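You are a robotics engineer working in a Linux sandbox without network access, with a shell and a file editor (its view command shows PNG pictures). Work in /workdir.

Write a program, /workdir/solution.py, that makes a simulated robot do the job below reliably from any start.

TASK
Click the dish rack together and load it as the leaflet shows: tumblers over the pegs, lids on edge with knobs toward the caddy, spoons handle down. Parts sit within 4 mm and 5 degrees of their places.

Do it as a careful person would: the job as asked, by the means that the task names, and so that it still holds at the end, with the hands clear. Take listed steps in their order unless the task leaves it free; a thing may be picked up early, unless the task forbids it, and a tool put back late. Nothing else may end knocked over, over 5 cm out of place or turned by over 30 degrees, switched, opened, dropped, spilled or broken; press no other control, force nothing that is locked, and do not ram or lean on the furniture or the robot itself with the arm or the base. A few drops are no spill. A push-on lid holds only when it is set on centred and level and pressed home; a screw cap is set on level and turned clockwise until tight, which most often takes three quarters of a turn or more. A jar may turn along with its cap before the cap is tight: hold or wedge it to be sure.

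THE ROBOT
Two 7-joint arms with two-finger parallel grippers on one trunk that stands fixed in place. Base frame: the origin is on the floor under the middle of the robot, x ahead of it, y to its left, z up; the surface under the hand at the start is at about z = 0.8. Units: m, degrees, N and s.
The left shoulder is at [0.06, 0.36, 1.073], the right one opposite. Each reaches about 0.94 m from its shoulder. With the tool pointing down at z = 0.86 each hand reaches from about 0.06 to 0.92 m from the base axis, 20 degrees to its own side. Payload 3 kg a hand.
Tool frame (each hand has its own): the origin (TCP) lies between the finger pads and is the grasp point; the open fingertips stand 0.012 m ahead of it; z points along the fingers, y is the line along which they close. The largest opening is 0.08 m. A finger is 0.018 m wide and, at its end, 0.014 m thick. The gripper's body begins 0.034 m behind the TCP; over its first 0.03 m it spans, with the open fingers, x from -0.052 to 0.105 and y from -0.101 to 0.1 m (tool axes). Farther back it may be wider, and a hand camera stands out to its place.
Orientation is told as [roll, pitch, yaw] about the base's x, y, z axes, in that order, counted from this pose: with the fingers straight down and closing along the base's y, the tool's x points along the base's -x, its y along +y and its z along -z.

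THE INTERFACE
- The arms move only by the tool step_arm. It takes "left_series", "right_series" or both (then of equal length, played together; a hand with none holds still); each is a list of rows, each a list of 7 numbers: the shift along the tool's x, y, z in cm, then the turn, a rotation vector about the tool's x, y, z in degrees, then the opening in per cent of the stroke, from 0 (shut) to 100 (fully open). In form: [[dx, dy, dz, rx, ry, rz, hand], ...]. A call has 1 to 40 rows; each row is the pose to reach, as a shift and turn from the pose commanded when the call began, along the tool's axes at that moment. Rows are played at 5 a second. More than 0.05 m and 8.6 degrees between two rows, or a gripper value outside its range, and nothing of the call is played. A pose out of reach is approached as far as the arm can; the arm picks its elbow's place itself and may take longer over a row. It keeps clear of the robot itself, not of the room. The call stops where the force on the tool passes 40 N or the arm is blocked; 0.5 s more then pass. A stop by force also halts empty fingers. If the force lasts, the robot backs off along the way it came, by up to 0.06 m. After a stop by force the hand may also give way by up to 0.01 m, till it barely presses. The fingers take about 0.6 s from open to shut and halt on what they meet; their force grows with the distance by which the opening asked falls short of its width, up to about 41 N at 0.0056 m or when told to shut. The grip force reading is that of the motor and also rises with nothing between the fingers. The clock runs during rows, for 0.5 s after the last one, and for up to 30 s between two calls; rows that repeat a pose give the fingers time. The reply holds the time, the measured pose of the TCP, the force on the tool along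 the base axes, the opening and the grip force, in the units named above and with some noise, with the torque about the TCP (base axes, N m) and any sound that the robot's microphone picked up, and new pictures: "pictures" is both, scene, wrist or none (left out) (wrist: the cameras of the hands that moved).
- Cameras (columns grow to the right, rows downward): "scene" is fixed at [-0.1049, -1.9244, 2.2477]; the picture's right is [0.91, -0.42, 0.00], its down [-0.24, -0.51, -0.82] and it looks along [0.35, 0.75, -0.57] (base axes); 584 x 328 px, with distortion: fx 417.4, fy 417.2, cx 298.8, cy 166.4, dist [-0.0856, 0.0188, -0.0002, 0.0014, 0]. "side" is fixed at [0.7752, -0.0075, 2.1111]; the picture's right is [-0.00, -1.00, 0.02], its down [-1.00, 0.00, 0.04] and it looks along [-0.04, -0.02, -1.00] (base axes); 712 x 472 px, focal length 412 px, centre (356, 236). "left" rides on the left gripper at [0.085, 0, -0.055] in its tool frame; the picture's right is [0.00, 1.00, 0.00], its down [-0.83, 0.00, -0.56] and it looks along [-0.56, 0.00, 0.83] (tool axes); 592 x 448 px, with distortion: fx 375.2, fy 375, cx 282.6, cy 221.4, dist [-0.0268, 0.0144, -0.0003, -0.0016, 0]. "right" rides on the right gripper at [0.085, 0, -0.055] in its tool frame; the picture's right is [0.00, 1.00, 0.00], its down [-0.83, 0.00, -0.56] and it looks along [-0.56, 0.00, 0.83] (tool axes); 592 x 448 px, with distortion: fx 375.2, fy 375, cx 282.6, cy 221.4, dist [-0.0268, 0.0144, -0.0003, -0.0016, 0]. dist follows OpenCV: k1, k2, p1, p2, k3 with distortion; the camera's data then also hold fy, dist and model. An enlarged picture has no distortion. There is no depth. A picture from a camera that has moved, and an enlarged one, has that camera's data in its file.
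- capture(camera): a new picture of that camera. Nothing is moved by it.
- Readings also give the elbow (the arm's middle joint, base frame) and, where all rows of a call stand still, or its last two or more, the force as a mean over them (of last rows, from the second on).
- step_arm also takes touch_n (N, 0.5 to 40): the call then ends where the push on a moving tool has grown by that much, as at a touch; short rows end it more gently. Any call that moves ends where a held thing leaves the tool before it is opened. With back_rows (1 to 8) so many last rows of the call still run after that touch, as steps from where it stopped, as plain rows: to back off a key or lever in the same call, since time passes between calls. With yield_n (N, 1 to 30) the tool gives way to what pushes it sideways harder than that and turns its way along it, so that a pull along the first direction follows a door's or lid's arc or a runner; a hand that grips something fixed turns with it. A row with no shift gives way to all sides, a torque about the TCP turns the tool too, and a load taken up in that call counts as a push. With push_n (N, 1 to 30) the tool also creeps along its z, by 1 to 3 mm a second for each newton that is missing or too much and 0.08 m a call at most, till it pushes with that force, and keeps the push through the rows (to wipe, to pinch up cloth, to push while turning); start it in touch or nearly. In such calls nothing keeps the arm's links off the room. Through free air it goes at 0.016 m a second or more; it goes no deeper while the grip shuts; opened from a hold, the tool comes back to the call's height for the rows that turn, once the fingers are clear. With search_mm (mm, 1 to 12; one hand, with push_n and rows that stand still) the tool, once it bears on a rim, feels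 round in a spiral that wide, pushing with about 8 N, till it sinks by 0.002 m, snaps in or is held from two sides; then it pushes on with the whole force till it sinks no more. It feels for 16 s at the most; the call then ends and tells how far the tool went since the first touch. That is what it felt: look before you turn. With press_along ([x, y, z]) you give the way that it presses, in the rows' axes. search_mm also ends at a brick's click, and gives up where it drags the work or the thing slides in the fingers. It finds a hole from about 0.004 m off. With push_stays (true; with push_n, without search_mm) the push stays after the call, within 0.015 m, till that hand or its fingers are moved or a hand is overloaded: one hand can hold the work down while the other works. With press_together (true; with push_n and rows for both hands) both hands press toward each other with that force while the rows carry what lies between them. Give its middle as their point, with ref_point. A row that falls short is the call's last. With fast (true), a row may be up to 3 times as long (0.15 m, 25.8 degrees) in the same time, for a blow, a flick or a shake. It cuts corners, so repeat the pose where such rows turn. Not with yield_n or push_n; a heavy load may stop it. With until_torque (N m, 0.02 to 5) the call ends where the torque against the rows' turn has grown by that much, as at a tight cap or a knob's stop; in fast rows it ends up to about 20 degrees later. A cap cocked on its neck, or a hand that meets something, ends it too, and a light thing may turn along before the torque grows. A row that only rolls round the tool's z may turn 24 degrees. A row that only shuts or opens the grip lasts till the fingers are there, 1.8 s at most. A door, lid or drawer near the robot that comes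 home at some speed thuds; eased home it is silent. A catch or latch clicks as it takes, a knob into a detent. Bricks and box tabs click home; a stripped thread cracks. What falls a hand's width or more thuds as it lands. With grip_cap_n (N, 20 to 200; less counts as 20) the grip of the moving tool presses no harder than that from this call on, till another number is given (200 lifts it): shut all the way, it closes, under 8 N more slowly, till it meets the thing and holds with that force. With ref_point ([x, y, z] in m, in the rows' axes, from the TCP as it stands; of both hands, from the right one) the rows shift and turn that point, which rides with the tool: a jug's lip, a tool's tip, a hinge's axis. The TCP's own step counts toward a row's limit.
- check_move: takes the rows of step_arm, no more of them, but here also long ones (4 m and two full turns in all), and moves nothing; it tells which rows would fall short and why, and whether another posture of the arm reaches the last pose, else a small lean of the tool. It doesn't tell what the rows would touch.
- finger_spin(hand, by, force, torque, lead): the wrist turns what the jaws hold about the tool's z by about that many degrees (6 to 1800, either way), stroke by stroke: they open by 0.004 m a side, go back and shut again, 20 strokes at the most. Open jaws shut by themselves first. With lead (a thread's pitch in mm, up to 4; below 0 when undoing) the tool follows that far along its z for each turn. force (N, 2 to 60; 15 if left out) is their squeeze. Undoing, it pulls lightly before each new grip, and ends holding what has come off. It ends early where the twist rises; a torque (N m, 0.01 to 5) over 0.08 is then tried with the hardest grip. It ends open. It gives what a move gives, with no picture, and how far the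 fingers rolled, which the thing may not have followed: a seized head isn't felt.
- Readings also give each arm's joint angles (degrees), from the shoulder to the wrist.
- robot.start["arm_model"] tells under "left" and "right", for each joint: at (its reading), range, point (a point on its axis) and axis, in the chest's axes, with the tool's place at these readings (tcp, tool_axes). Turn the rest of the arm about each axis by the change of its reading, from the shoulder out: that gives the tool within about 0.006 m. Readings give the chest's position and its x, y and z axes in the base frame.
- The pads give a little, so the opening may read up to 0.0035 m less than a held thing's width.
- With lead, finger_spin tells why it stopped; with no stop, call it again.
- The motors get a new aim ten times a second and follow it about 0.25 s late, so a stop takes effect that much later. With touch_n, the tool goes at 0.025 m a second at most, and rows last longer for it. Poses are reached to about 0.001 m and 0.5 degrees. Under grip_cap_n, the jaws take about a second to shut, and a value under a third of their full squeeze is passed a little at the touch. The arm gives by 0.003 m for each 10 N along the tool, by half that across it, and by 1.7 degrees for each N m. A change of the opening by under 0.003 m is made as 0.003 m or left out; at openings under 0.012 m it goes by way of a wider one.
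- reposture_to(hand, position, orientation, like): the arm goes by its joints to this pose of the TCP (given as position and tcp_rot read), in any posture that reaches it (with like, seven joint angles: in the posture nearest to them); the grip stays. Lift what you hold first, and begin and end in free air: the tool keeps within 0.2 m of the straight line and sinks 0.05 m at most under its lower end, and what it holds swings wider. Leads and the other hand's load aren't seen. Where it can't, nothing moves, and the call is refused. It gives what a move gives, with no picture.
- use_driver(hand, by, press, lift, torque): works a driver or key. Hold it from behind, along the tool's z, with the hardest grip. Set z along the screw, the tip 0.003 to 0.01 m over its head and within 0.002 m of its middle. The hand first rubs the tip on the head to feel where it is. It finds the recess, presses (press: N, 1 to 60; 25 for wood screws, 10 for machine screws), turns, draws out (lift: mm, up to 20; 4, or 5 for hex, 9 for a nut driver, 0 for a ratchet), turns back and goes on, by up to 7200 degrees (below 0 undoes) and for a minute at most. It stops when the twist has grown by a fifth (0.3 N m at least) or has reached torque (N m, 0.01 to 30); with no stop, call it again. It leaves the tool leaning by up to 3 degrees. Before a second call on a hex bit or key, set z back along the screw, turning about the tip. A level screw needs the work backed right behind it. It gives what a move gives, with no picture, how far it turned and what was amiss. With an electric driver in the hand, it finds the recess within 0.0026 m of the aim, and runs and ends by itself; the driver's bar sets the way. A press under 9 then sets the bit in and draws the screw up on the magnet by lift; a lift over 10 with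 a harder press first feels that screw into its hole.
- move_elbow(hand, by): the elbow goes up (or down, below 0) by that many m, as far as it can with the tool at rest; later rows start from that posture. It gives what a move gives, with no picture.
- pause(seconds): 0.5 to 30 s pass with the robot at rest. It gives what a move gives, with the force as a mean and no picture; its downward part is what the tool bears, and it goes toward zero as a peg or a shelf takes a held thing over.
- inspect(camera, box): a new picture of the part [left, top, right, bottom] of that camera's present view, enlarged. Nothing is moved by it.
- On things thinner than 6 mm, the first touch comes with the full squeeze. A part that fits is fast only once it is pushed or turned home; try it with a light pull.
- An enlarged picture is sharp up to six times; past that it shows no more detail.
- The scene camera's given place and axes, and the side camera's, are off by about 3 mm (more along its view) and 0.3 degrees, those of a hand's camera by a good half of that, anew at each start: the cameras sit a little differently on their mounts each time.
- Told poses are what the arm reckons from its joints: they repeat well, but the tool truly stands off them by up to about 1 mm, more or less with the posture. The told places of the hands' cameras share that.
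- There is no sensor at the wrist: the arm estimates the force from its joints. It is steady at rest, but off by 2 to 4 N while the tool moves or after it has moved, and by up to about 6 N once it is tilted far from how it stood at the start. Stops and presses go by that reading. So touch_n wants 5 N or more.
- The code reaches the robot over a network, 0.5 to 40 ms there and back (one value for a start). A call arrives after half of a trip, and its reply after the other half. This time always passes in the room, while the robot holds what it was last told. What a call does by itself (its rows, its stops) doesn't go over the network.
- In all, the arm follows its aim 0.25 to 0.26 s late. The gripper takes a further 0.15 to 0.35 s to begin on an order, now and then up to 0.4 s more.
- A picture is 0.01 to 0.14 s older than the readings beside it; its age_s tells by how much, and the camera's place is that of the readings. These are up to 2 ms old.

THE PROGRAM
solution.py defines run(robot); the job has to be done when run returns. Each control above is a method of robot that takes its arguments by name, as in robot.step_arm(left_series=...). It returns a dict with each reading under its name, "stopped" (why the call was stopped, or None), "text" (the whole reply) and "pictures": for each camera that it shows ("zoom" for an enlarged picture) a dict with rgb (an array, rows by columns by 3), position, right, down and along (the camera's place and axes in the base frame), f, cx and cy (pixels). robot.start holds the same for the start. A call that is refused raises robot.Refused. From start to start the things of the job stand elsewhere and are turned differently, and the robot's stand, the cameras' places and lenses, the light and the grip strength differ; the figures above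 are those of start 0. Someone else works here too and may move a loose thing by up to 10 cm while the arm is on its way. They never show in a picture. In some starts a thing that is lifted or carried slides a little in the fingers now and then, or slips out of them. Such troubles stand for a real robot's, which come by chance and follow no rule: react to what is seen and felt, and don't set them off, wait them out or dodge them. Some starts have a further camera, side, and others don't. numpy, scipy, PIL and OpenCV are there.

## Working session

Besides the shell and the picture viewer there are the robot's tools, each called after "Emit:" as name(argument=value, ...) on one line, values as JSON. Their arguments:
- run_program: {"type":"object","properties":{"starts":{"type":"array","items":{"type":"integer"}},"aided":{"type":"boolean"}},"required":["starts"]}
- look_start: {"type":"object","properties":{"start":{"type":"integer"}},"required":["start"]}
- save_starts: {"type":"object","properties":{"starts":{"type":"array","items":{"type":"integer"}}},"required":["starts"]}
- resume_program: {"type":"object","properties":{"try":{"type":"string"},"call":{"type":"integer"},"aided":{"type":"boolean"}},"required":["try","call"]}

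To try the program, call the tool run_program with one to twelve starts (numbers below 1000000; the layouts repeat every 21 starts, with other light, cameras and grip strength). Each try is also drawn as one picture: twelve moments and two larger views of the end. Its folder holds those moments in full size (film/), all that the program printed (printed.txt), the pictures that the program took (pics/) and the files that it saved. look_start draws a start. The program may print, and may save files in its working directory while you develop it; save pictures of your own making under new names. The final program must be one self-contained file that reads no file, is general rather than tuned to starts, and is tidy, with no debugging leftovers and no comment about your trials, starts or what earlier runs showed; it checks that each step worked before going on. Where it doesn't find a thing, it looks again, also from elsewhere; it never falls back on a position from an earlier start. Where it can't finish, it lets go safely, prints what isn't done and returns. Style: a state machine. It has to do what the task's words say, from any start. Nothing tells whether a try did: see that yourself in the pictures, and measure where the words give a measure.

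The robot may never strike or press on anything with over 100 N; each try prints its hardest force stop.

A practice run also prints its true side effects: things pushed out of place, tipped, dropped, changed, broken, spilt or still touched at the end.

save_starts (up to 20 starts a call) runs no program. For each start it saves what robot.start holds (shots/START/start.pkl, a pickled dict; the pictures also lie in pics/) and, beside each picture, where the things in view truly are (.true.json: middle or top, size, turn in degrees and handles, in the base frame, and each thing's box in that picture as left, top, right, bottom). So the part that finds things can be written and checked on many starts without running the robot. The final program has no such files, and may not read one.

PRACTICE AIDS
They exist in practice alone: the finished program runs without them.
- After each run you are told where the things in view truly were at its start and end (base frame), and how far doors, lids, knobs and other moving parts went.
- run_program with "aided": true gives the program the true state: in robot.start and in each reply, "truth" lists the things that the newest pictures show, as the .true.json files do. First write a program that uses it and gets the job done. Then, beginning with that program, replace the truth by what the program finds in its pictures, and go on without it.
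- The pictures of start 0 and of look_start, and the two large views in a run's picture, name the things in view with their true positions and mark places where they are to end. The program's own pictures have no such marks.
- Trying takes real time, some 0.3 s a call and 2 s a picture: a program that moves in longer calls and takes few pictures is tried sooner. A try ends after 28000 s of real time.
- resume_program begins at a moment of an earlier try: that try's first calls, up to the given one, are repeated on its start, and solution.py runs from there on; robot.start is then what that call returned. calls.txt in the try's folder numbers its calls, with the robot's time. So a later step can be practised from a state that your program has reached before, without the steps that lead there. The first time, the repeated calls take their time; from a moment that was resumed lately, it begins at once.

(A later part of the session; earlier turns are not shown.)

```bash
cd /workdir && cat src/30_kin.py src/40_arm.py
```

```text
# ---------------------------------------------------------------- arm model

def balls(radius, xs, ys, zs):
    return np.array([(x, y, z, radius) for x in xs for y in ys for z in zs], float) / 1000


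FINGER = np.vstack([balls(5, (-4, 4), (5, 9), (7, -1, -9)), balls(10, (0,), (12,), (-18,)),
                    balls(12, (0,), (14,), (-28,))])
PALM = np.vstack([balls(21, (0,), range(-80, 81, 20), (-55, -84)), balls(8, (-12, 12), range(-92, 93, 23), (-42,)),
                  balls(13, (-40,), (-6, 6), (-55, -68)), balls(21, (93,), (0,), (-64,)),
                  balls(15, (70,), (0,), (-78,)), balls(15, (46,), (0,), (-88,)),
                  balls(46, (0,), (0,), (-130, -165, -210, -250)), balls(28, (0,), (62,), (-130,)),
                  balls(28, (-15,), (-65,), (-125,))])
CAMERA = pose(0.085, 0, -0.055, ry=-34.2) @ pose(rz=90)
HAND = np.vstack([FINGER, FINGER * (1, -1, 1, 1), PALM])
SPREAD = np.outer(np.repeat([0.5, -0.5, 0], [len(FINGER), len(FINGER), len(PALM)]), (0, 1, 0))


def hand_balls(T, opening):
    """Centres and radii of balls that fill the gripper, its camera and the wrist."""
    return carry(T, HAND[:, :3] + SPREAD * np.asarray(opening)[..., None, None]), HAND[:, 3]


class Chain:
    """Kinematics of one arm, for many postures at once."""

    def __init__(self, model, chest):
        self.at = np.array(model["at"], float)
        self.low, self.high = np.array(model["range"], float).T
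        self.points = carry(chest, model["point"])
        self.axes = unit(np.array(model["axis"]) @ chest[:3, :3].T)
        self.tcp = np.eye(4)
        self.tcp[:3, :3] = Rotation.from_matrix(np.array(model["tool_axes"]).T).as_matrix()
        self.tcp[:3, 3] = model["tcp"]
        self.tcp = chest @ self.tcp
        self.cross = np.array([np.cross(np.eye(3), axis) for axis in self.axes])
        self.shoulder = self.points[0]

    def forward(self, q):
        """Tool poses, and the point and axis of every joint."""
        turn = np.radians(np.atleast_2d(q) - self.at)
        R, p = np.tile(np.eye(3), (len(turn), 1, 1)), np.zeros((len(turn), 3))
        points, axes = np.empty((len(turn), 7, 3)), np.empty((len(turn), 7, 3))
        for j, K in enumerate(self.cross):
            points[:, j], axes[:, j] = R @ self.points[j] + p, R @ self.axes[j]
            a = turn[:, j, None, None]
            R = R @ (np.eye(3) + np.sin(a) * K + (1 - np.cos(a)) * (K @ K))
            p = points[:, j] - R @ self.points[j]
        T = np.tile(np.eye(4), (len(turn), 1, 1))
        T[:, :3, :3], T[:, :3, 3] = R @ self.tcp[:3, :3], R @ self.tcp[:3, 3] + p
        return T, points, axes

    def link_balls(self, q):
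        _, p, a = self.forward(q)
        forearm = a[:, 4] * ((p[:, 3] - p[:, 4]) * a[:, 4]).sum(1, keepdims=True)
        centres = [p[:, 1] + share * (p[:, 2] - p[:, 1]) for share in (0.3, 0.65, 1.0)]
        for side in (-0.055, 0.055):
            centres += [p[:, 3] + side * a[:, 3]] + [p[:, 4] + side * a[:, 5] + share * forearm for share in (0, 0.18)]
        centres += [p[:, 4] + share * forearm for share in (0, 0.36, 0.54, 0.72, 0.9)]
        return np.stack(centres, 1), np.full(len(centres), 0.072)

    def linearise(self, targets, q):
        T, points, axes = self.forward(q)
        turn = Rotation.from_matrix(targets[:, :3, :3] @ T[:, :3, :3].swapaxes(1, 2)).as_rotvec()
        error = np.c_[targets[:, :3, 3] - T[:, :3, 3], 0.25 * turn]
        return error, np.concatenate([np.cross(axes, T[:, None, :3, 3] - points), 0.25 * axes], 2)

    def awkward(self, q):
        """The cost of nearing joint limits or a dropped elbow, and its slope."""
        over, under = np.exp((q - self.high) / 14), np.exp((self.low - q) / 14)
        weight = np.array([0, 0, 0.6, 0, 0.15, 0, 0]) / 90 ** 2
        return (3 * (over + under) + weight * q * q).sum(1), 3 * (over - under) / 14 + 2 * weight * q

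    def solve(self, targets, q, steps=5, relax=0):
        """Postures for the tool poses, going on from q, and their costs (infinite where they fail)."""
        for step in range(steps + relax):
            error, J = self.linearise(targets, q)
            error *= 0.1 / np.maximum(norm(error, axis=1, keepdims=True), 0.1)
            drift = np.clip(-15 * self.awkward(q)[1], -0.15, 0.15) * (step < relax)
            error -= (drift[:, None] @ J)[:, 0]
            damping = (3e-3 if step < relax / 2 else 2e-5) * np.eye(6)
            move = (J @ np.linalg.solve(J.swapaxes(1, 2) @ J + damping, error[..., None]))[..., 0] + drift
            q = np.clip(q + np.degrees(np.clip(move, -0.5, 0.5)), self.low + 4, self.high - 4)
        error, J = self.linearise(targets, q)
        agility = np.sqrt(np.abs(np.linalg.eigvalsh(J.swapaxes(1, 2) @ J)[:, 0]))
        cost = self.awkward(q)[0] + (0.03 / (agility + 1e-6)) ** 2
        return q, np.where((norm(error, axis=1) < 5e-4) & (agility > 0.02), cost, np.inf)

    def postures(self, targets):
        """Several solutions for each tool pose, as arrays over poses and seeds."""
        seeds = np.array([(0, 20, elbow, 100, -elbow, 70, roll) for elbow in (-35, 35) for roll in (-150, -45, 60)],
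                         float)
        q = np.tile(seeds, (len(targets), 1, 1))
        wrist = targets[:, :3, 3] - 0.2 * targets[:, :3, 2] - self.shoulder
        q[..., 0] = self.axes[0, 2] * np.degrees(np.arctan2(wrist[:, 1:2], wrist[:, :1])) - 0.8 * seeds[:, 2]
        q, cost = self.solve(np.repeat(targets, len(seeds), 0), q.reshape(-1, 7), relax=24)
        return q.reshape(len(targets), -1, 7), cost.reshape(len(targets), -1)


# ---------------------------------------------------------------- planning and moving

class Cell:
    """The robot, its latest readings and what is known to stand on the table."""

    def __init__(self, robot):
        self.robot = robot
        self.reading = robot.start
        self.things = []
        self.arms = [Arm(self, side) for side in ("left", "right")]

    def call(self, control, **arguments):
        """Use a control of the robot and keep track of the load."""
        self.reading = getattr(self.robot, control)(**arguments)
        for arm in self.arms:
            if arm.load:
                arm.load.T = arm.T @ arm.held
                if arm.width < 0.002 or "left the tool" in (self.reading.get("stopped") or ""):
                    name, arm.load = arm.load.kind.name, None
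                    raise Trouble(f"the {name} has left the hand")
        return self.reading

    def gaps(self, centres, radii, skip=(), floor=True):
        """The smallest gap to the room and its things, for each set of balls."""
        gap = np.minimum(LEFT_WALL - centres[..., 1], BACK_WALL - centres[..., 0])
        if floor:
            gap = np.minimum(gap, centres[..., 2] - TABLE)
        within = np.max(radii) + 0.04
        low, high = centres.reshape(-1, 3).min(0) - within, centres.reshape(-1, 3).max(0) + within
        for thing in self.things:
            corners = carry(thing.T, thing.kind.solid.corners)
            if thing not in skip and (corners.max(0) > low).all() and (corners.min(0) < high).all():
                gap = np.minimum(gap, thing.kind.solid.distance(carry(inv(thing.T), centres), within))
        return np.minimum((gap - radii).min(-1), 0.04)

    def touching(self, thing):
        skin = carry(thing.T, thing.kind.solid.skin)
        return [other for other in self.things if other.kind.solid.distance(carry(inv(other.T), skin), 0.01).min() < 0.004]

    def room(self, thing, places):
        """How far the thing would stay from all else and from the table's edge, standing at each place."""
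        skin = carry(places, thing.kind.solid.skin)
        edge = np.minimum(skin[..., 0] - TABLE_FRONT, TABLE_LEFT - skin[..., 1]).min(-1)
        return np.minimum(self.gaps(skin, 0.0, [thing], floor=False), edge)


@dataclass
class Visit:
    """The straight way of the empty hand from a grip to its hover, and the hover postures without and with load."""
    way: np.ndarray
    q_empty: np.ndarray
    q_loaded: np.ndarray


class Arm:
    def __init__(self, cell, side):
        start = cell.robot.start
        chest = pose(*start["chest position"])
        chest[:3, :3] = np.array(start["chest axes"]).T
        self.cell, self.side = cell, side
        self.chain = Chain(start["arm_model"][side], chest)
        self.home = np.array([-24 if side == "left" else -40, -45, 0, 135, 0, 80, 0], float)
        self.opening = 0.08
        self.load, self.held = None, None
        self.mount, self.table_tone = np.eye(4), np.zeros(3, np.float32)

    def read(self, name):
        return np.array(self.cell.reading[f"{self.side}_{name}"], float)

    @property
    def T(self):
        return pose(*self.read("position"), *self.read("tcp_rot")) @ pose(ry=180)

    @property
    def q(self):
        return self.read("joint angles")

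    @property
    def width(self):
        return float(self.read("grip_width"))

    @property
    def other(self):
        return next(arm for arm in self.cell.arms if arm is not self)

    def body(self, q):
        """Balls that fill the arm in these postures."""
        hand, links = hand_balls(self.chain.forward(q)[0], self.width), self.chain.link_balls(q)
        return np.concatenate([hand[0], links[0]], 1), np.r_[hand[1], links[1]]

    def gaps(self, q):
        """How far the arm and its load stay from everything, the other arm included, in each posture."""
        centres, radii = self.body(q)
        if self.load:
            skin = carry(self.chain.forward(q)[0] @ self.held, self.load.kind.solid.skin)
            centres, radii = np.concatenate([centres, skin], 1), np.r_[radii, np.zeros(skin.shape[1])]
        theirs, sizes = (part[..., 2 * len(FINGER)::2, :] if part.ndim == 3 else part[2 * len(FINGER)::2]
                         for part in self.other.body(self.other.q))
        between = cdist(centres.reshape(-1, 3), theirs[0]) - sizes
        between = (between.min(1).reshape(len(centres), -1) - radii).min(1) - 0.02
        return np.minimum(self.cell.gaps(centres, radii, skip=[self.load]), between)

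    # -- choosing grips

    def visits(self, thing, grips, places):
        """Costs and visits for every grip at every place of the thing, which may rub on what it touches there."""
        cell, solid, lift = self.cell, thing.kind.solid, thing.kind.lift
        touching = cell.touching(Thing(thing.kind, places[0]))
        shape = (len(grips), len(places))
        places = np.tile(places, (len(grips), 1, 1))
        contact = places @ np.repeat([grip.T for grip in grips], shape[1], 0)
        opening, width = np.repeat([(grip.opening, grip.width) for grip in grips], shape[1], 0).T
        cost = np.full(len(contact), np.inf)
        found = np.full(len(contact), None)
        wrist = contact[:, :3, 3] - 0.21 * contact[:, :3, 2]
        live = np.flatnonzero((norm(wrist - self.chain.shoulder, axis=1) < 0.82) & (contact[:, 2, 2] < 0.1))

        def hand_gap(way):
            gap = np.full(len(live), np.inf)
            for share in (0, 0.15, 0.35, 0.65, 1):
                centres, radii = hand_balls(shifted(contact[live], share * way), opening[live])
                own = solid.distance(carry(inv(places[live]), centres), 0.06) - radii
                gap = np.minimum(gap, np.where(own.min(1) > 0, cell.gaps(centres, radii, [thing]), -1))
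            return gap

        if len(live):
            ways = thing.kind.hover * np.stack([np.tile((0, 0, 1), (len(live), 1)), -contact[live, :3, 2]])
            gaps = np.stack([hand_gap(way) for way in ways])
            pick = (gaps[1] > gaps[0] + 0.001).astype(int), np.arange(len(live))
            clear = gaps[pick] > 0.001
            live, way, gap = live[clear], ways[pick][clear], gaps[pick][clear]
        if len(live):
            q, costs = self.chain.postures(contact[live])
            links = cell.gaps(*self.chain.link_balls(q.reshape(-1, 7)), [thing]).reshape(costs.shape)
            costs = costs + np.where(links > 0.005, np.exp(-links / 0.015), np.inf)
            q, total, ends = q[np.arange(len(q)), costs.argmin(1)], costs.min(1), []
            for offset in (way, np.array([0, 0, lift])):
                end = q
                for share in (0.5, 1):
                    end, extra = self.chain.solve(shifted(contact[live], share * offset), end)
                    total = total + 0.15 * extra
                ends.append(end)
            for share in (0.2, 0.6, 1):
                gap = np.minimum(gap, cell.gaps(*hand_balls(raised(contact[live], share * lift), width[live]), [thing]))
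                skin = carry(raised(places[live], share * lift), solid.skin)
                total[cell.gaps(skin, 0.0, [thing, *touching], floor=False) < 0.001] = np.inf
            cost[live] = total + np.where(gap > 0.001, 3 * np.exp(-gap / 0.005), np.inf)
            for k, n in enumerate(live):
                found[n] = Visit(way[k], ends[0][k], ends[1][k])
        return cost.reshape(shape), found.reshape(shape)

    def fits(self, T):
        """Whether the hand has room at a nearby pose, and reaches it."""
        room = self.cell.gaps(*hand_balls(T[None], self.width), [self.load])[0]
        return room > -0.002 and np.isfinite(self.chain.solve(T[None], self.q[None], steps=10)[1][0])

    # -- moving

    def passable(self, a, b, margin):
        share = np.linspace(0, 1, int(np.abs(b - a).max() / 2.5) + 4)[:, None]
        q = a + share * (b - a)
        tcp = self.chain.forward(q)[0][:, :3, 3]
        straight = tcp[0] + share * (tcp[-1] - tcp[0])
        if norm(tcp - straight, axis=1).max() > 0.16 or tcp[:, 2].min() < straight[:, 2].min() - 0.04:
            return False
        gaps = self.gaps(q)
        away = norm(np.stack([q - a, q - b]), axis=2)
        return (gaps >= np.minimum(margin, (gaps[[0, -1], None] - 0.002 + 0.0005 * away).min(0))).all()

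    def route(self, goal, barred):
        """Postures to pass on the way to the goal, by a lazy search; a load is kept low and over the table."""
        start = self.q
        if not barred and not self.load and self.passable(start, goal, 0.025):
            return [goal]
        share, height = np.array(list(itertools.product(np.linspace(0, 1, 6), np.arange(0, 0.27, 0.044)))).T[..., None]
        between = start + share * (goal - start)
        T = self.chain.forward(between)[0]
        T[:, :3, 3] = (1 - share) * T[0, :3, 3] + share * T[-7, :3, 3] + height * (0, 0, 1)
        between = self.chain.solve(T, between, steps=10)[0]
        rng = np.random.default_rng(len(barred))
        scattered = rng.dirichlet(np.ones(3), 40) @ np.array([between[4], between[-3], self.home])
        nodes = np.clip([start, goal, *between[height[:, 0] + share[:, 0] % 1 > 0], *rng.normal(scattered, 12)],
                        self.chain.low + 4, self.chain.high - 4)
        nodes = nodes[(self.gaps(nodes) > 0.012) | (np.arange(len(nodes)) < 2)]
        tcp = self.chain.forward(nodes)[0][:, :3, 3]
        risk = 4000 * (tcp[:, 2] - TABLE + 3 * np.maximum(0.5 - tcp[:, 0], 0)) ** 2 * bool(self.load)
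        for margin in (0.025, 0.008):
            length = cdist(nodes, nodes) + 30 + (risk + risk[:, None]) * cdist(tcp, tcp)
            for a, b in barred:
                length[np.ix_(norm(nodes - a, axis=1) < 3, norm(nodes - b, axis=1) < 3)] = 0
            checked = set()
            for _ in range(250):
                before = dijkstra(length, indices=0, return_predecessors=True)[1]
                path = [1]
                while path[0] > 0:
                    path.insert(0, before[path[0]])
                if path[0] < 0:
                    break
                legs = [leg for leg in zip(path, path[1:]) if leg not in checked]
                blocked = next((leg for leg in legs if not self.passable(*nodes[list(leg)], margin)), None)
                if blocked is None:
                    return list(nodes[path[1:]])
                checked.update(legs[:legs.index(blocked)])
                length[blocked] = 0
        raise Trouble(f"the {self.side} arm finds no free way")

    def travel(self, goal):
        """Go to a posture through free air."""
        if self.gaps(goal)[0] < 0:
            raise Trouble(f"there is no room for the {self.side} arm")
        barred = []
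        while np.abs(self.q - goal).max() > 0.5:
            if len(barred) > 5:
                raise Trouble(f"the {self.side} arm refuses every way")
            for q in self.route(goal, barred):
                T = self.chain.forward(q)[0][0]
                try:
                    reply = self.cell.call("reposture_to", hand=self.side, position=T[:3, 3].tolist(),
                                           orientation=roll_pitch_yaw(T), like=q.tolist())
                except self.cell.robot.Refused:
                    barred.append((self.q, q))
                    break
                if reply["stopped"]:
                    raise Trouble(f"the {self.side} arm was stopped: {reply['stopped']}")
            else:
                return

    def step(self, step, pace=0.04, hold=0, **options):
        """Move by a six-vector in the tool's axes from the commanded pose."""
        count = math.ceil(max(norm(step[:3]) / pace, norm(step[3:]) / (3 * pace), 1e-3))
        count = min(count, 40 - hold)
        rows = [[*(100 * step[:3] * share), *np.degrees(step[3:] * share), 1250 * self.opening]
                for share in np.minimum(np.arange(1, count + hold + 1) / count, 1)]
        options.setdefault("pictures", "none")
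        return self.cell.call("step_arm", **{f"{self.side}_series": np.array(rows).tolist()}, **options)

    def line(self, target, **options):
        return self.step(untwist(inv(self.T) @ target), **options)

    def nudge(self, offset, **options):
        return self.step(np.r_[np.asarray(offset) @ self.T[:3, :3], 0, 0, 0], **options)

    def back_out(self, distance):
        """If the hand is close to something, draw it up or, where that is freer and it is empty, back."""
        if self.gaps(self.q)[0] < 0.015:
            ways = distance * np.array([(0, 0, 1)] + ([] if self.load else [-self.T[:3, 2]]))
            room = [self.cell.gaps(*hand_balls(shifted(np.array([self.T] * 4), np.outer((0.1, 0.3, 0.6, 1), way)),
                                               self.width)).min() for way in ways]
            self.nudge(ways[np.argmax(room)], pace=0.02)

    def set_jaws(self, opening, **options):
        self.opening = opening
        return self.step(np.zeros(6), **options)

    # -- looking

    def look(self):
        picture = self.cell.robot.capture(camera=self.side)["pictures"][self.side]
        own, theirs = hand_balls(self.T, self.width), self.other.body(self.other.q)
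        fingers = 2 * len(FINGER)
        return View(picture, self, (np.vstack([own[0][:fingers], theirs[0][0]]), np.r_[own[1][:fingers], theirs[1]]))

    def sight(self, eyes, points):
        """For each eye, the share of the points that are hidden neither by this arm nor by a thing."""
        centres, radii = self.body(self.q)
        shares = []
        for eye in eyes:
            rays, balls = points - eye, centres[0] - eye
            nearest = np.clip(rays @ balls.T / (rays * rays).sum(1, keepdims=True), 0, 1)[..., None] * rays[:, None]
            seen = (norm(nearest - balls, axis=2) > radii).all(1)
            for thing in self.cell.things:
                seen[seen] = ~thing.hides(eye, points[seen])
            shares.append(seen.mean())
        return np.array(shares)

    def viewpoint(self, target, stances):
        """The best posture to look at a point from; stances are (distance, azimuth, elevation, roll, handicap)."""
        cameras = np.array([pose(*target, ry=90 + elevation, rz=azimuth) @ pose(z=-distance, rz=90 + roll)
                            for distance, azimuth, elevation, roll, _ in stances])
        q, cost = self.chain.postures(cameras @ inv(CAMERA))
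        cost = (cost + np.array(stances)[:, 4:] + np.abs(q - self.q).max(-1) / 400).ravel()
        for k in np.argsort(cost)[:np.isfinite(cost).sum()]:
            if self.gaps(q.reshape(-1, 7)[k])[0] > 0.02:
                return q.reshape(-1, 7)[k]
        return None
```

```bash
cd /workdir && cat src/50_job.py; cat dev/wrap.py dev/sub.py dev/rec.py dev/e14.py
```

```text
# ---------------------------------------------------------------- choosing moves

DETOUR_COST = 1.5


@dataclass
class Move:
    """Which arm takes a thing with which grip, and where it leaves it."""
    cost: float
    arm: Arm
    thing: Thing
    grip: Grip
    start: np.ndarray
    take: Visit
    end: np.ndarray
    leave: Visit


def moves(arm, thing, grips, starts, ends):
    """The cheapest move of one arm to each end that it can reach."""
    found = []
    take_cost, takes = arm.visits(thing, grips, starts)
    usable = np.flatnonzero(np.isfinite(take_cost).any(1))
    if not len(usable):
        return found
    leave_cost, leaves = arm.visits(thing, [grips[g] for g in usable], ends)
    for e in np.flatnonzero(np.isfinite(leave_cost).any(0)):
        found.append(min((Move(take_cost[g, s] + leave_cost[k, e] + grips[g].cost
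                               + np.abs(takes[g, s].q_loaded - leaves[k, e].q_loaded).max() / 120,
                               arm, thing, grips[g], starts[s], takes[g, s], ends[e], leaves[k, e])
                          for k, g in enumerate(usable) if np.isfinite(leave_cost[k, e])
                          for s in np.flatnonzero(np.isfinite(take_cost[g]))), key=lambda move: move.cost))
    return found


def cheapest(cell, thing, goals, handicap=None):
    """The best move of either arm that brings the thing to one of the goals, or None."""
    kind = thing.kind
    found = [move for arm in cell.arms
             for move in moves(arm, thing, kind.grips, kind.alike([thing.T]), kind.alike(goals))]
    for move in found:
        move.cost += handicap(move.end) if handicap else 0
    return min(found, key=lambda move: move.cost, default=None)


def parking(cell, thing):
    """Free places on the table, the roomiest and nearest to both arms first."""
    places = np.array([pose(x, y, TABLE, rz=yaw) @ rest.T for x in np.arange(0.46, 1.0, 0.025)
                       for y in np.arange(-0.28, 0.45, 0.025) for rest in thing.kind.rests
                       for yaw in range(0, rest.yaws[-1] + 1, 30)])
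    room = np.concatenate([cell.room(thing, some) for some in np.array_split(places, 60)])
    order = np.argsort(norm(places[:, :2, 3] - (0.62, 0.1), axis=1) - 10 * room)
    return places[order[room[order] > 0.012]]


def by_way_of_table(cell, thing, goals):
    """The first of two moves that bring a thing to a goal by setting it down in between, with the cost of both."""
    kind = thing.kind

    def costs(far_ends, places):
        """What the cheapest move costs between the far ends and each place."""
        least = np.full(len(places), np.inf)
        for arm in cell.arms:
            far = arm.visits(thing, kind.grips, kind.alike(far_ends))[0].min(1) + [grip.cost for grip in kind.grips]
            usable = np.flatnonzero(np.isfinite(far))
            if len(usable) and len(places):
                near = arm.visits(thing, [kind.grips[g] for g in usable], kind.alike(places))[0] + far[usable, None]
                least = np.minimum(least, near.reshape(len(usable), len(places), -1).min((0, 2)))
        return least

    places, best = parking(cell, thing), (np.inf, None)
    batch = 4000 // (len(kind.grips) * len(kind.twins))
    for k in range(0, len(places), batch):
        some = places[k:k + batch]
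        total = costs(goals, some)
        total[np.isfinite(total)] += costs([thing.T], some[np.isfinite(total)])
        best = min(best, (total.min(), some[total.argmin()]), key=lambda pair: pair[0])
        if best[0] < 6 + k / batch:
            break
    move = None if best[1] is None else cheapest(cell, thing, [best[1]])
    return move and replace(move, cost=best[0] + DETOUR_COST)


def rack_places(cell, base):
    """Where the base can stand so that the arms reach every seat, and a handicap for such a pose."""
    def handicap(T):
        return (((T[0, 3] - 0.76) / 0.02) ** 2 + ((T[1, 3] + 0.1) / 0.06) ** 2 + (wrap(heading(T), 180) / 8) ** 2
                + 4 * math.exp(-cell.room(base, T[None])[0] / 0.012))

    places = np.array([pose(x, y, TABLE, rz=yaw) for x in np.arange(0.73, 0.805, 0.01)
                       for y in np.arange(-0.22, 0.01, 0.01) for yaw in range(-12, 13, 4)])
    places = places[cell.room(base, places) > 0.004]
    if not len(places):
        raise Trouble("there is no room for the rack")
    return sorted(places, key=handicap)[:12], handicap


# ---------------------------------------------------------------- the job

SURVEY = {
    "left": [((0.50, 0.38), 0.46, 0, 72, 0), ((0.86, 0.33), 0.50, 10, 60, 180), ((0.83, 0.08), 0.50, -25, 58, 0),
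             ((0.52, 0.02), 0.44, -80, 68, 0), ((0.56, 0.20), 0.46, 0, 86, 0), ((0.68, 0.36), 0.44, 35, 66, 60)],
    "right": [((0.52, -0.62), 0.46, 0, 72, 0), ((0.80, -0.55), 0.48, -10, 60, 180), ((0.83, -0.18), 0.50, 25, 58, 0),
              ((0.52, -0.15), 0.44, 80, 68, 0), ((0.56, -0.40), 0.46, 0, 86, 0), ((0.62, -0.60), 0.44, -60, 66, 0)],
}
SEARCH_ORDER = (BASE, BASKET, SMALL_LID, LARGE_LID, SPOON, CADDY, PANEL, TUMBLER)
STANDING_SLACK = (0.004, 0.004, 0.0005, 0.3, 0.3, 3)
HELD_SLACK = (0.003, 0.0012, 0.003, 1, 5, 1)
RACK_SLACK = (0.003, 0.003, 0.0012, 0.2, 0.2, 0.8)
SEATED_SLACK = (0.002, 0.002, 0.001, 2, 2, 2)
GROPES = np.array([(0, 0, 0), (0, 0, 0), (0, 1.5, 0), (0, -1.5, 0), (1.5, 0, 0), (-1.5, 0, 0)]) / 1000
MOST_ATTEMPTS, MOST_SURVEYS, MOST_TROUBLES = 7, 16, 20


class Job:
    """The state machine: each state is a method that returns the next one, or None at the end."""

    def __init__(self, robot):
        self.cell = Cell(robot)
        self.seats = leaflet()
        self.move = self.entry = self.last_seen = None
        self.parks = self.in_doubt = False
        self.surveys = self.troubles = self.jams = 0

    def run(self):
        state = self.survey
        while state:
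            try:
                state = state()
            except (Trouble, self.cell.robot.Refused) as trouble:
                print(f"{state.__name__}: {trouble}")
                self.troubles += 1
                state = self.recover if self.troubles < MOST_TROUBLES else self.finish
                if self.troubles > MOST_TROUBLES + 2:
                    break
        undone = [seat.name for seat in self.seats if not seat.thing]
        print("Not done: " + ", ".join(undone) if undone else "The rack is clicked together and loaded.")

    # -- states

    def survey(self):
        """Look over the table with both hands and find the parts whose places aren't known."""
        cell, views = self.cell, self.tour()
        if not self.surveys:
            balance(views, cell.arms)
            calibrate(views, cell.arms)
        if self.in_doubt:
            cell.things = [*self.find(MAT), *self.find(HOLDER), *self.rack]
        self.surveys, self.in_doubt = self.surveys + 1, False
        if self.rack:
            frame = [thing for thing in self.rack if thing.kind in (BASE, PANEL, BASKET)]
            match, = fit(views, [Guess(frame, LYING_SLACK)], cell.things, reach=0.016)
            if match.support > 0.4:
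                self.shift_rack(match.move)
        scan = Scan(views, cell.things)
        cell.things = scan.known
        if not self.find(MAT):
            scan.find_mat()
        for kind in SEARCH_ORDER:
            scan.find(kind, self.missing(kind))
        panels = [panel.T for panel in self.loose(PANEL)]
        if len(panels) == 2 and not self.find(HOLDER) and apart(*panels)[0] < 0.08:
            cell.things.append(Thing(HOLDER, pose(*sum(panels)[:2, 3] / 2, TABLE, rz=heading(panels[0]))))
        if self.seat.carrier and self.missing(self.seat.kind):
            self.search_seat(views)
        complete = self.find(MAT) and not any(self.missing(kind) for kind in SEARCH_ORDER)
        return self.choose if complete or self.surveys % 3 == 0 else self.survey

    def choose(self):
        """Plan a move that brings a thing to the next empty seat, or nearer to it."""
        cell, seat = self.cell, self.seat
        self.move, self.jams = None, 0
        if seat is None or seat.attempts >= MOST_ATTEMPTS or self.surveys > MOST_SURVEYS:
            return self.finish
        loose = self.loose(seat.kind)
        if self.in_doubt or not loose:
            return self.survey
        seat.attempts += 1
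        if seat.carrier:
            base = self.rack[0].T
            self.shift_rack(pose(*base[:2, 3], TABLE, rz=heading(base)) @ inv(base))
            goals, handicap = [seat.T @ entry for entry in seat.entries], seat.handicap
        else:
            goals, handicap = rack_places(cell, loose[0])
        loose.sort(key=lambda thing: norm(thing.middle - goals[0][:3, 3]))
        direct = next(filter(None, (cheapest(cell, thing, goals, handicap) for thing in loose)), None)
        detour = by_way_of_table(cell, loose[0], goals) if not direct or seat.carrier and direct.cost > 6.5 else None
        self.move = min(filter(None, (direct, detour)), key=lambda move: move.cost, default=None)
        if self.move is None:
            raise Trouble(f"no arm can bring a {seat.kind.name} to its seat")
        self.parks = self.move is detour
        self.entry = seat.carrier and inv(seat.T) @ self.move.end
        return self.approach

    def approach(self):
        """Close in on the thing, checking on the way that it is still there."""
        move, arm, thing = self.move, self.move.arm, self.move.thing
        thing.T = move.start
        arm.other.travel(arm.other.home)
        if arm.opening < 0.08:
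            arm.set_jaws(0.08)
        arm.travel(move.take.q_empty)
        self.locate(STANDING_SLACK)
        arm.opening = move.grip.opening
        stopped = arm.line(shifted(thing.T @ move.grip.T, 0.35 * move.take.way), pace=0.03)["stopped"]
        if not stopped:
            match = settle([arm.look()], thing, self.cell.things, STANDING_SLACK)
            if match.support < 0.25:
                raise Trouble(f"the {thing.kind.name} is no longer where it was")
            thing.T = move.start = match.move @ thing.T
            stopped = arm.line(thing.T @ move.grip.T, touch_n=10)["stopped"]
        if stopped and apart(arm.T, thing.T @ move.grip.T)[0] > 0.004:
            raise Trouble(f"the hand met something on its way to the {thing.kind.name}")
        return self.grasp

    def grasp(self):
        """Shut the jaws and lift the thing."""
        move, arm, thing = self.move, self.move.arm, self.move.thing
        arm.set_jaws(0.0)
        if abs(arm.width - move.grip.width) > 0.0035:
            raise Trouble(f"the jaws missed the {thing.kind.name}")
        arm.load, arm.held = thing, inv(arm.T) @ thing.T
        for height, pace in ((0.01, 0.01), (thing.kind.lift - 0.01, 0.03)):
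            if arm.nudge((0, 0, height), pace=pace)["stopped"]:
                raise Trouble(f"the {thing.kind.name} didn't come up")
        return self.carry

    def carry(self):
        """Take the thing to the hover over its new place."""
        self.move.arm.travel(self.move.leave.q_loaded)
        return self.align if self.bound_for_rack else self.set_down

    def set_down(self):
        """Stand the thing on the table."""
        move, arm = self.move, self.move.arm
        try:
            self.measure([arm.look()])
        except Trouble:
            if not self.in_doubt:
                raise
        arm.line(raised(move.end, 0.025) @ inv(arm.held), pace=0.02)
        arm.line(raised(move.end, -0.004) @ inv(arm.held), touch_n=7)
        arm.load, move.thing.T = None, move.end
        return self.release

    def align(self):
        """Bring the thing just over its seat, measuring both with the cameras of the two hands."""
        arm, load = self.move.arm, self.move.thing
        skin = carry(load.T, load.kind.solid.skin)
        near = np.vstack([carry(thing.T, thing.kind.solid.skin) for thing in self.landmarks()])
        self.post_watcher((load.middle + carry(self.move.end, load.kind.solid.middle)) / 2,
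                          near[np.argsort(cdist(near, skin).min(1))[:40]])
        for _ in range(2):
            self.measure([arm.look(), arm.other.look()])
            if not arm.fits(self.goal @ inv(arm.held)):
                raise Trouble(f"the {load.kind.name} has slid too far in the fingers")
            arm.line(raised(self.goal, load.kind.depth + 0.011) @ inv(arm.held), pace=0.02)
        return self.insert

    def insert(self):
        """Lower the thing into its seat; a panel is pressed till it clicks."""
        arm, seat = self.move.arm, self.seat
        reply = arm.line(self.goal @ inv(arm.held), touch_n=8)
        short = arm.load.T[2, 3] - self.goal[2, 3]
        if short > 0.01:
            if self.jams + 1 == len(GROPES):
                raise Trouble(f"the {seat.kind.name} doesn't go into its seat")
            self.jams += 1
            arm.nudge((0, 0, seat.kind.lift - short), pace=0.02)
            return self.align
        if seat.kind is PANEL:
            for _ in range(16):
                if "snap" in reply["text"]:
                    break
                reply = arm.nudge((0, 0, -0.002), hold=1)
            arm.nudge((0, 0, 0.0003 * max(arm.read("force")[2], 0)))
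        arm.load, self.move.thing.T = None, seat.T
        return self.release

    def release(self):
        """Let go and draw the hand back."""
        move, arm = self.move, self.move.arm
        arm.set_jaws(move.grip.opening)
        arm.nudge(move.leave.way, pace=0.025)
        arm.set_jaws(0.08)
        return self.choose if self.in_doubt else self.check

    def check(self):
        """See where the thing has come to rest, and count the seat as filled if it is there."""
        arm, seat, thing = self.move.arm, self.seat, self.move.thing
        if self.bound_for_rack:
            self.match([arm.look(), arm.other.look()], [seat.T @ lean for lean in seat.leans], SEATED_SLACK)
            if seat.takes(thing):
                seat.thing = thing
        else:
            self.locate(LYING_SLACK)
            if not self.parks:
                seat.thing, thing.T = thing, thing.T @ pose(rz=180 * (thing.T[0, 0] < 0))
        return self.choose

    def recover(self):
        """Back the hand out of what went wrong; what it still holds goes back to where it was taken."""
        self.in_doubt = True
        if self.move:
            move, arm = self.move, self.move.arm
            self.last_seen = move.thing.middle[:2]
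            if arm.load:
                arm.back_out(arm.load.kind.lift)
                arm.other.travel(arm.other.home)
                move.end, move.leave, self.parks = move.start, move.take, True
                return self.carry
            arm.set_jaws(max(move.grip.opening, arm.opening))
            arm.back_out(0.1)
        return self.choose

    def finish(self):
        """Lower what is still held till it rests, let go, and take both hands away."""
        for arm in sorted(self.cell.arms, key=lambda arm: arm.T[2, 3]):
            if arm.load:
                for _ in range(4):
< truncated lines 323-356 >
... def missing(self, kind):
        return sum(seat.kind is kind for seat in self.seats) - len(self.find(kind))

    def shift_rack(self, move):
        for thing in self.rack:
            thing.T = move @ thing.T

    def landmarks(self):
        """The things by which the seat is told."""
        further = {BASKET: PANEL, SPOON: BASKET}.get(self.seat.kind)
        return [self.seat.carrier.thing] + [thing for thing in self.rack if thing.kind is further]

    def tour(self):
        """Pictures of the whole table, taken from above all that may stand on it."""
        cell, seat, known = self.cell, self.seat, self.cell.things
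        for arm in sorted(cell.arms, key=lambda arm: arm.T[2, 3]):
            arm.travel(arm.home)
        cell.things = [Thing(UNSEEN, pose(z=TABLE)), *self.rack, *([Thing(seat.kind, seat.T)] if seat.carrier else [])]
        try:
            return [view for arm in cell.arms for view in self.sweep(arm)]
        finally:
            cell.things = known

    def sweep(self, arm):
        """One hand's pictures of its half of the table and of where a thing was lost, from new sides each time."""
        arm.set_jaws(0.08)
        swing = (0, 25, -25)[self.surveys % 3]
        closer = [] if self.last_seen is None else [(self.last_seen, 0.4, azimuth, 68, 0) for azimuth in (-50, 50)]
        for spot, distance, azimuth, elevation, roll in SURVEY[arm.side] + closer:
            q = arm.viewpoint((*spot, TABLE), [(distance + more, azimuth + swing, elevation, roll + turn,
                                                abs(turn) / 30 + 10 * more)
                                               for turn in (0, -30, 30, -60, 60) for more in (0, 0.06, 0.12)])
            if q is not None:
                arm.travel(q)
                yield arm.look()
        arm.travel(arm.home)

    def search_seat(self, views):
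        """A thing that isn't on the table may have ended in the seat after all."""
        seat = self.seat
        things = [Thing(seat.kind, seat.T @ lean) for lean in seat.leans]
        matches = [fit(views, [Guess([thing], SEATED_SLACK)], self.cell.things)[0] for thing in things]
        thing, match = max(zip(things, matches), key=lambda pair: pair[1].support)
        if match.support > 0.7 * seat.kind.proof:
            thing.T = match.move @ thing.T
            self.cell.things.append(thing)
            if seat.takes(thing):
                seat.thing = thing

    def post_watcher(self, target, points=()):
        """Send the free hand to where it sees the thing of the move, and these points, from another side."""
        arm, thing = self.move.arm, self.move.thing
        skin = carry(thing.T, thing.kind.solid.skin)
        points = np.array([*points, *skin[::max(len(skin) // 40, 1)]]) + (0, 0, 0.003)
        reach = 0.3 + norm(thing.kind.solid.high - thing.kind.solid.low) / 4
        stances = np.array([(reach + more, azimuth, elevation, 0, 6 * more) for more in (0, 0.1)
                            for azimuth in range(-120, 121, 20) for elevation in (20, 35, 50)], float)
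        rays = np.array([pose(ry=90 + elevation, rz=azimuth)[:3, 2] for _, azimuth, elevation, _, _ in stances])
        own = unit(target - (arm.T @ CAMERA)[:3, 3])
        stances[:, 4] += 2 * (rays @ own) ** 2 - 10 * arm.sight(target - stances[:, :1] * rays, points)
        q = arm.other.viewpoint(target, stances)
        if q is not None:
            arm.other.travel(q)

    def locate(self, slack):
        """Find the thing of the move anew from the hand over it and, if that leaves a doubt, from the other hand."""
        arm, thing = self.move.arm, self.move.thing
        views = [arm.look()]
        match = settle(views, thing, self.cell.things, slack)
        if match.support > 0.2 and match.weakest < 0.33:
            self.post_watcher(thing.middle)
            match = settle(views + [arm.other.look()], thing, self.cell.things, slack, views[0])
            arm.other.travel(arm.other.home)
        if match.weakest < 0.22:
            raise Trouble(f"the {thing.kind.name} is no longer where it was")
        thing.T = match.move @ thing.T

    def match(self, views, poses, slack, frame=None):
        """Fit the thing of the move, trying these poses in turn, and with it the rack if it is bound there."""
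        thing, tries = self.move.thing, []
        others = [other for other in self.cell.things if other is not thing]
        rack = [Guess(self.landmarks(), RACK_SLACK)] if self.bound_for_rack else []
        for n, T in enumerate(poses):
            found, *marks = fit(views, [Guess([Thing(thing.kind, T)], slack, frame), *rack], others, views[0])
            tries.append((found.support - n / 200, found.move @ T, marks))
            if found.support > 0.8:
                break
        support, T, marks = max(tries, key=lambda entry: entry[0])
        if support < 0.3:
            raise Trouble(f"the {thing.kind.name} isn't seen where it should be")
        thing.T = T
        for mark in marks:
            if mark.support < 0.28:
                raise Trouble("the rack is no longer where it was")
            self.shift_rack(mark.move)

    def measure(self, views):
        """Find how the load sits in the hand, however it has slid."""
        arm = self.move.arm
        self.match(views, [arm.T @ pose(ry=slide) @ arm.held for slide in (0, -5, 5, -10, 10)], HELD_SLACK, arm.T)
        arm.held = inv(arm.T) @ arm.load.T


def run(robot):
    Job(robot).run()


# ================= development wrapper (not part of the final program)
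import os as _os, pickle as _pickle, time as _time, zlib as _zlib, traceback as _tb
RESUME = None
_os.makedirs('rec', exist_ok=True)
_log = open('log.txt', 'w')
def LOG(*a): _log.write(' '.join(str(x) for x in a) + '\n'); _log.flush()
def R1(v, k=1000): return '[' + ' '.join('%.1f' % (x * k) for x in v) + ']'
KINDS = {k.name: k for k in list(globals().values()) if isinstance(k, Kind)}
class Spy:
    def __init__(s, robot): s._r = robot; s.start = robot.start; s.Refused = robot.Refused; s.n = 0; s.truth = []; s.t = 0
    def __getattr__(s, name):
        def f(**kw):
            try: l = getattr(s._r, name)(**kw)
            except s.Refused as e:
                LOG('  REFUSED', name, str(e)[:300]); raise
            s.n += 1; s.t = l.get('time_s', s.t)
            if 'truth' in l and l.get('pictures'): s.truth = l['truth']
            h = kw.get('hand') or ('left' if 'left_series' in kw else 'right' if 'right_series' in kw else None)
            if h:
                extra = [x[:200] for x in l['text'].split('\n') if not x.startswith(('left_', 'right_', 'chest', 'time_s', 'pictures', 'left joints', 'right joints', 'stops so far', 'truth'))]
                LOG(f"  #{s.n} t={l['time_s']} {h[0]} {name[:4]} p={l[h+'_position']} r={l[h+'_tcp_rot']} F={l[h+'_force']} w={l[h+'_grip_width']}", *extra)
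                if any('heard' in x and 'snap' not in x for x in extra): print(f'  #{s.n}', *[x[:40] for x in extra])
            return l
        return f
_look = Arm.look
def look(self):
    v = _look(self); v.n = self.cell.robot.n; v.truth = self.cell.robot.truth; v.tool = self.T; return v
Arm.look = look
def pack(v):
    d = dict(v.__dict__); d['arm'] = v.arm.side; d['tone'] = v.arm.table_tone; d['mount'] = v.arm.mount
    d['robot_depth'] = _zlib.compress(v.robot_depth.astype(np.float16).tobytes()); d['rgb'] = cv2.imencode('.png', v.rgb)[1]; return d
_fit, _seen, TAG = fit, set(), ['']
def fit(views, guesses, others=(), exact=None, **kw):
    out = _fit(views, guesses, others, exact, **kw)
    if TAG[0] != 'survey':
        if views[0].n not in _seen:
            _seen.add(views[0].n)
            _pickle.dump(dict(views=[pack(v) for v in views], guesses=[([(t.kind.name, t.T) for t in g.things], g.slack, g.frame) for g in guesses],
                              others=[(t.kind.name, t.T) for t in others if all(t not in g.things for g in guesses)], exact=exact is not None),
                         open(f'rec/{views[0].n:04d}_{TAG[0]}_{guesses[0].things[0].kind.name.split()[-1]}.pkl', 'wb'))
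        txt = []
        for g, m in zip(guesses, out):
            d = untwist(inv(g.frame) @ m.move @ g.frame); txt.append(f'{g.things[0].kind.name} {R1(d[:3])} {R1(d[3:], 57.3)} s={m.support:.2f} n={int(100*m.weakest)}')
        LOG(f'    fit@{views[0].n}', TAG[0], ' | '.join(txt))
    return out
_Scan = Scan
class Scan(_Scan):
    def __init__(s, views, *a, **k):
        _pickle.dump(dict(views=[pack(v) for v in views], guesses=[], others=[(t.kind.name, t.T) for t in a[0]], exact=False), open(f'rec/{views[0].n:04d}_survey.pkl', 'wb'))
        _Scan.__init__(s, views, *a, **k)
class DevJob(Job):
    def note(s, *a): print(*a); LOG(*a)
    def save(s):
        c = s.cell
        _pickle.dump(dict(things=[(t.kind.name, t.T) for t in c.things], seats=[c.things.index(x.thing) if x.thing else None for x in s.seats],
                          arms=[(a.mount, a.table_tone, a.opening) for a in c.arms], start={k: v for k, v in s.start0.items() if k != 'pictures'}),
                     open(f'rec/state{c.robot.n:04d}.pkl', 'wb'))
for _name in [n for n, f in vars(Job).items() if callable(f) and n in 'survey choose approach grasp carry set_down align insert release check recover put_aside inspect finish'.split()]:
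    def _wrap(name):
        def state(s):
            TAG[0] = name; LOG('STATE', name, s.seat.name if s.seat else '')
            if name == 'choose': s.save()
            t = _time.time()
            seat = s.seat
            try: nxt = getattr(Job, name)(s)
            except Trouble as e: LOG('TROUBLE', e); print(f'#{s.cell.robot.n}', s.seat.name if s.seat else '', end=' '); raise
            if name == 'survey': s.note('survey', s.surveys, 'missing', [k.name for k in SEARCH_ORDER if sum(t.kind is k for t in s.cell.things) < sum(x.kind is k for x in s.seats)]); LOG(*[f'{t.kind.name}{R1(t.middle)}{heading(t.T):.0f}' for t in s.cell.things])
            if name == 'choose' and s.move and nxt == s.approach:
                m = s.move; s.head = f"#{s.cell.robot.n} {s.seat.name}{' PARK' if s.parks else ''} {m.arm.side[0]}{[g is m.grip for g in m.thing.kind.grips].index(True)}/{m.cost:.0f}"; LOG(s.head, R1(m.thing.middle), R1(m.end[:3, 3]))
            if name == 'check':
                th = s.move.thing
                if seat.carrier and not s.parks:
                    d = carry(inv(seat.carrier.thing.T), th.middle) - carry(seat.offset, th.kind.solid.middle)
                    (LOG if seat.thing else s.note)(s.head, R1(d), '%.1f' % seat.miss(th)[1], '' if seat.thing else 'REJECTED')
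                else: LOG(s.head, R1(th.middle[:2]), '%.0f' % heading(th.T))
            if name == 'insert' and nxt == s.align: s.note(f'#{s.cell.robot.n} jam', seat.name)
            return nxt
        state.__name__ = name
        return state
    setattr(DevJob, _name, _wrap(_name))
def run(robot):
    spy = Spy(robot); t0 = _time.time()
    if RESUME:
        d = _pickle.load(open(RESUME, 'rb')); spy.start = d['start']; spy.n = int(RESUME[-8:-4])
    job = DevJob(spy); job.start0 = spy.start
    if RESUME:
        c = job.cell; c.reading = robot.start; c.things = [Thing(KINDS[k], T) for k, T in d['things']]
        for x, k in zip(job.seats, d['seats']): x.thing = None if k is None else c.things[k]
        for a, v in zip(c.arms, d['arms']): a.mount, a.table_tone, a.opening = v
        job.surveys = 1; first = job.survey
        def once(): del job.survey; return job.choose
        job.survey = once
    job.run()
    print('calls', spy.n, 'sim', spy.t, 'real %.0f' % (_time.time() - t0))
def sub(path, a, b):
    s=open(path).read(); assert s.count(a)==1, (path,s.count(a),a); open(path,'w').write(s.replace(a,b))
def between(path, a, b, new):
    s=open(path).read(); i=s.index(a); j=s.index(b,i); open(path,'w').write(s[:i]+new+s[j:])
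H,S,P,V,K,A,J=['/workdir/src/'+x for x in ('00_head.py','10_shapes.py','15_parts.py','20_vision.py','30_kin.py','40_arm.py','50_job.py')]
exec(open('/workdir/dev/fake.py').read())
import zlib,os
KINDS={k.name:k for k in list(globals().values()) if isinstance(k,Kind)}
class A: pass
def loadrec(path):
    d=pickle.load(open(path,'rb')); arms={}; views=[]
    for p in d['views']:
        v=View.__new__(View); v.__dict__.update(p)
        a=arms.setdefault(p['arm'],A()); a.side=p['arm']; a.mount=p['mount']; a.table_tone=p['tone']; v.arm=a
        v.rgb=cv2.imdecode(p['rgb'],1); v.robot_depth=np.frombuffer(zlib.decompress(p['robot_depth']),np.float16).reshape(v.height,v.width).astype(np.float32); views.append(v)
    guesses=[Guess([Thing(KINDS[k],T) for k,T in th],sl,fr) for th,sl,fr in d['guesses']]
    return views,guesses,[Thing(KINDS[k],T) for k,T in d['others']],views[0] if d['exact'] else None
def R1(v,k=1000): return '['+' '.join('%.1f'%(x*k) for x in v)+']'
def show(paths,out='v/rec.png',cols=2,scale=0.6,refit=True):
    ims=[]
    for path in paths:
        views,gs,others,exact=loadrec(path); ms=fit(views,gs,others,exact)
        ths=[Thing(t.kind,(m.move if refit else np.eye(4))@t.T) for g,m in zip(gs,ms) for t in g.things]
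        for v in views:
            im=overlay(v,[(t.kind,t.T,others+[o for o in ths if o is not t]) for t in ths])[...,::-1].copy()
            cv2.putText(im,os.path.basename(path)[:-4]+' '+v.arm.side+' '+' '.join('%.2f'%m.support for m in ms),(8,30),0,1,(0,255,255),2); ims.append(cv2.resize(im,None,fx=scale,fy=scale,interpolation=cv2.INTER_AREA))
    while len(ims)%cols: ims.append(ims[0]*0)
    cv2.imwrite(out,np.vstack([np.hstack(ims[i:i+cols]) for i in range(0,len(ims),cols)]))
if __name__=='__main__' and sys.argv[0].endswith('rec.py'):
    run_,cols,scale,*ns=sys.argv[1:]
    show([glob.glob(f'/workdir/runs/{run_}_*/rec/{int(n):04d}_*')[0] for n in ns],cols=int(cols),scale=float(scale))
RESUME='/workdir/runs/026_start10/rec/state0354.pkl'
def true_lids(job):
    r=job.cell.robot.capture(camera='left'); t=r['truth']; B=job.seat.carrier.thing.T
    return sorted([(np.round(carry(inv(B),x['centre'])*1000,0).tolist(),x['tilt']) for x in t if 'lid' in x['name'] and 1.0<x['centre'][2]<1.05],key=lambda e:-e[0][1])
def exp_run(s):
    seat=[x for x in s.seats if not x.thing][0]
    for n,(b,f,d) in enumerate([(4.5,0,0),(4.5,1,1),(2,1,1),(0,1,1),(0,0,2),(4.5,2,1),(-1,1,1),(2,0,2),(3,1,0),(3,1,3),(4.5,0.5,2),(2,2,1)]):
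        seat.entries=[pose(y=-0.050-d/1000,z=f/1000,rx=-b)@pose(y=0.050)]; seat.attempts=0
        st=s.choose
        while st!=s.check: 
            if st==s.release: F=s.move.arm.read('force'); short=s.cell.reading['stopped']
            st=st()
        L=true_lids(s); print((b,f,d),F,bool(short),L)
        tilt=L[-1][1]-90
        c=carry(seat.carrier.thing.T,np.array([0,L[-1][0][1],L[-1][0][2]])/1000)
        T=seat.T@pose(rx=tilt); T[:3,3]+=c-carry(T,SMALL_LID.solid.middle); s.move.thing.T=T
        s.locate=lambda slack: None
        s.cell.things=[t for t in s.cell.things if t.kind is not SMALL_LID or t is s.move.thing]
DevJob.run=exp_run
```

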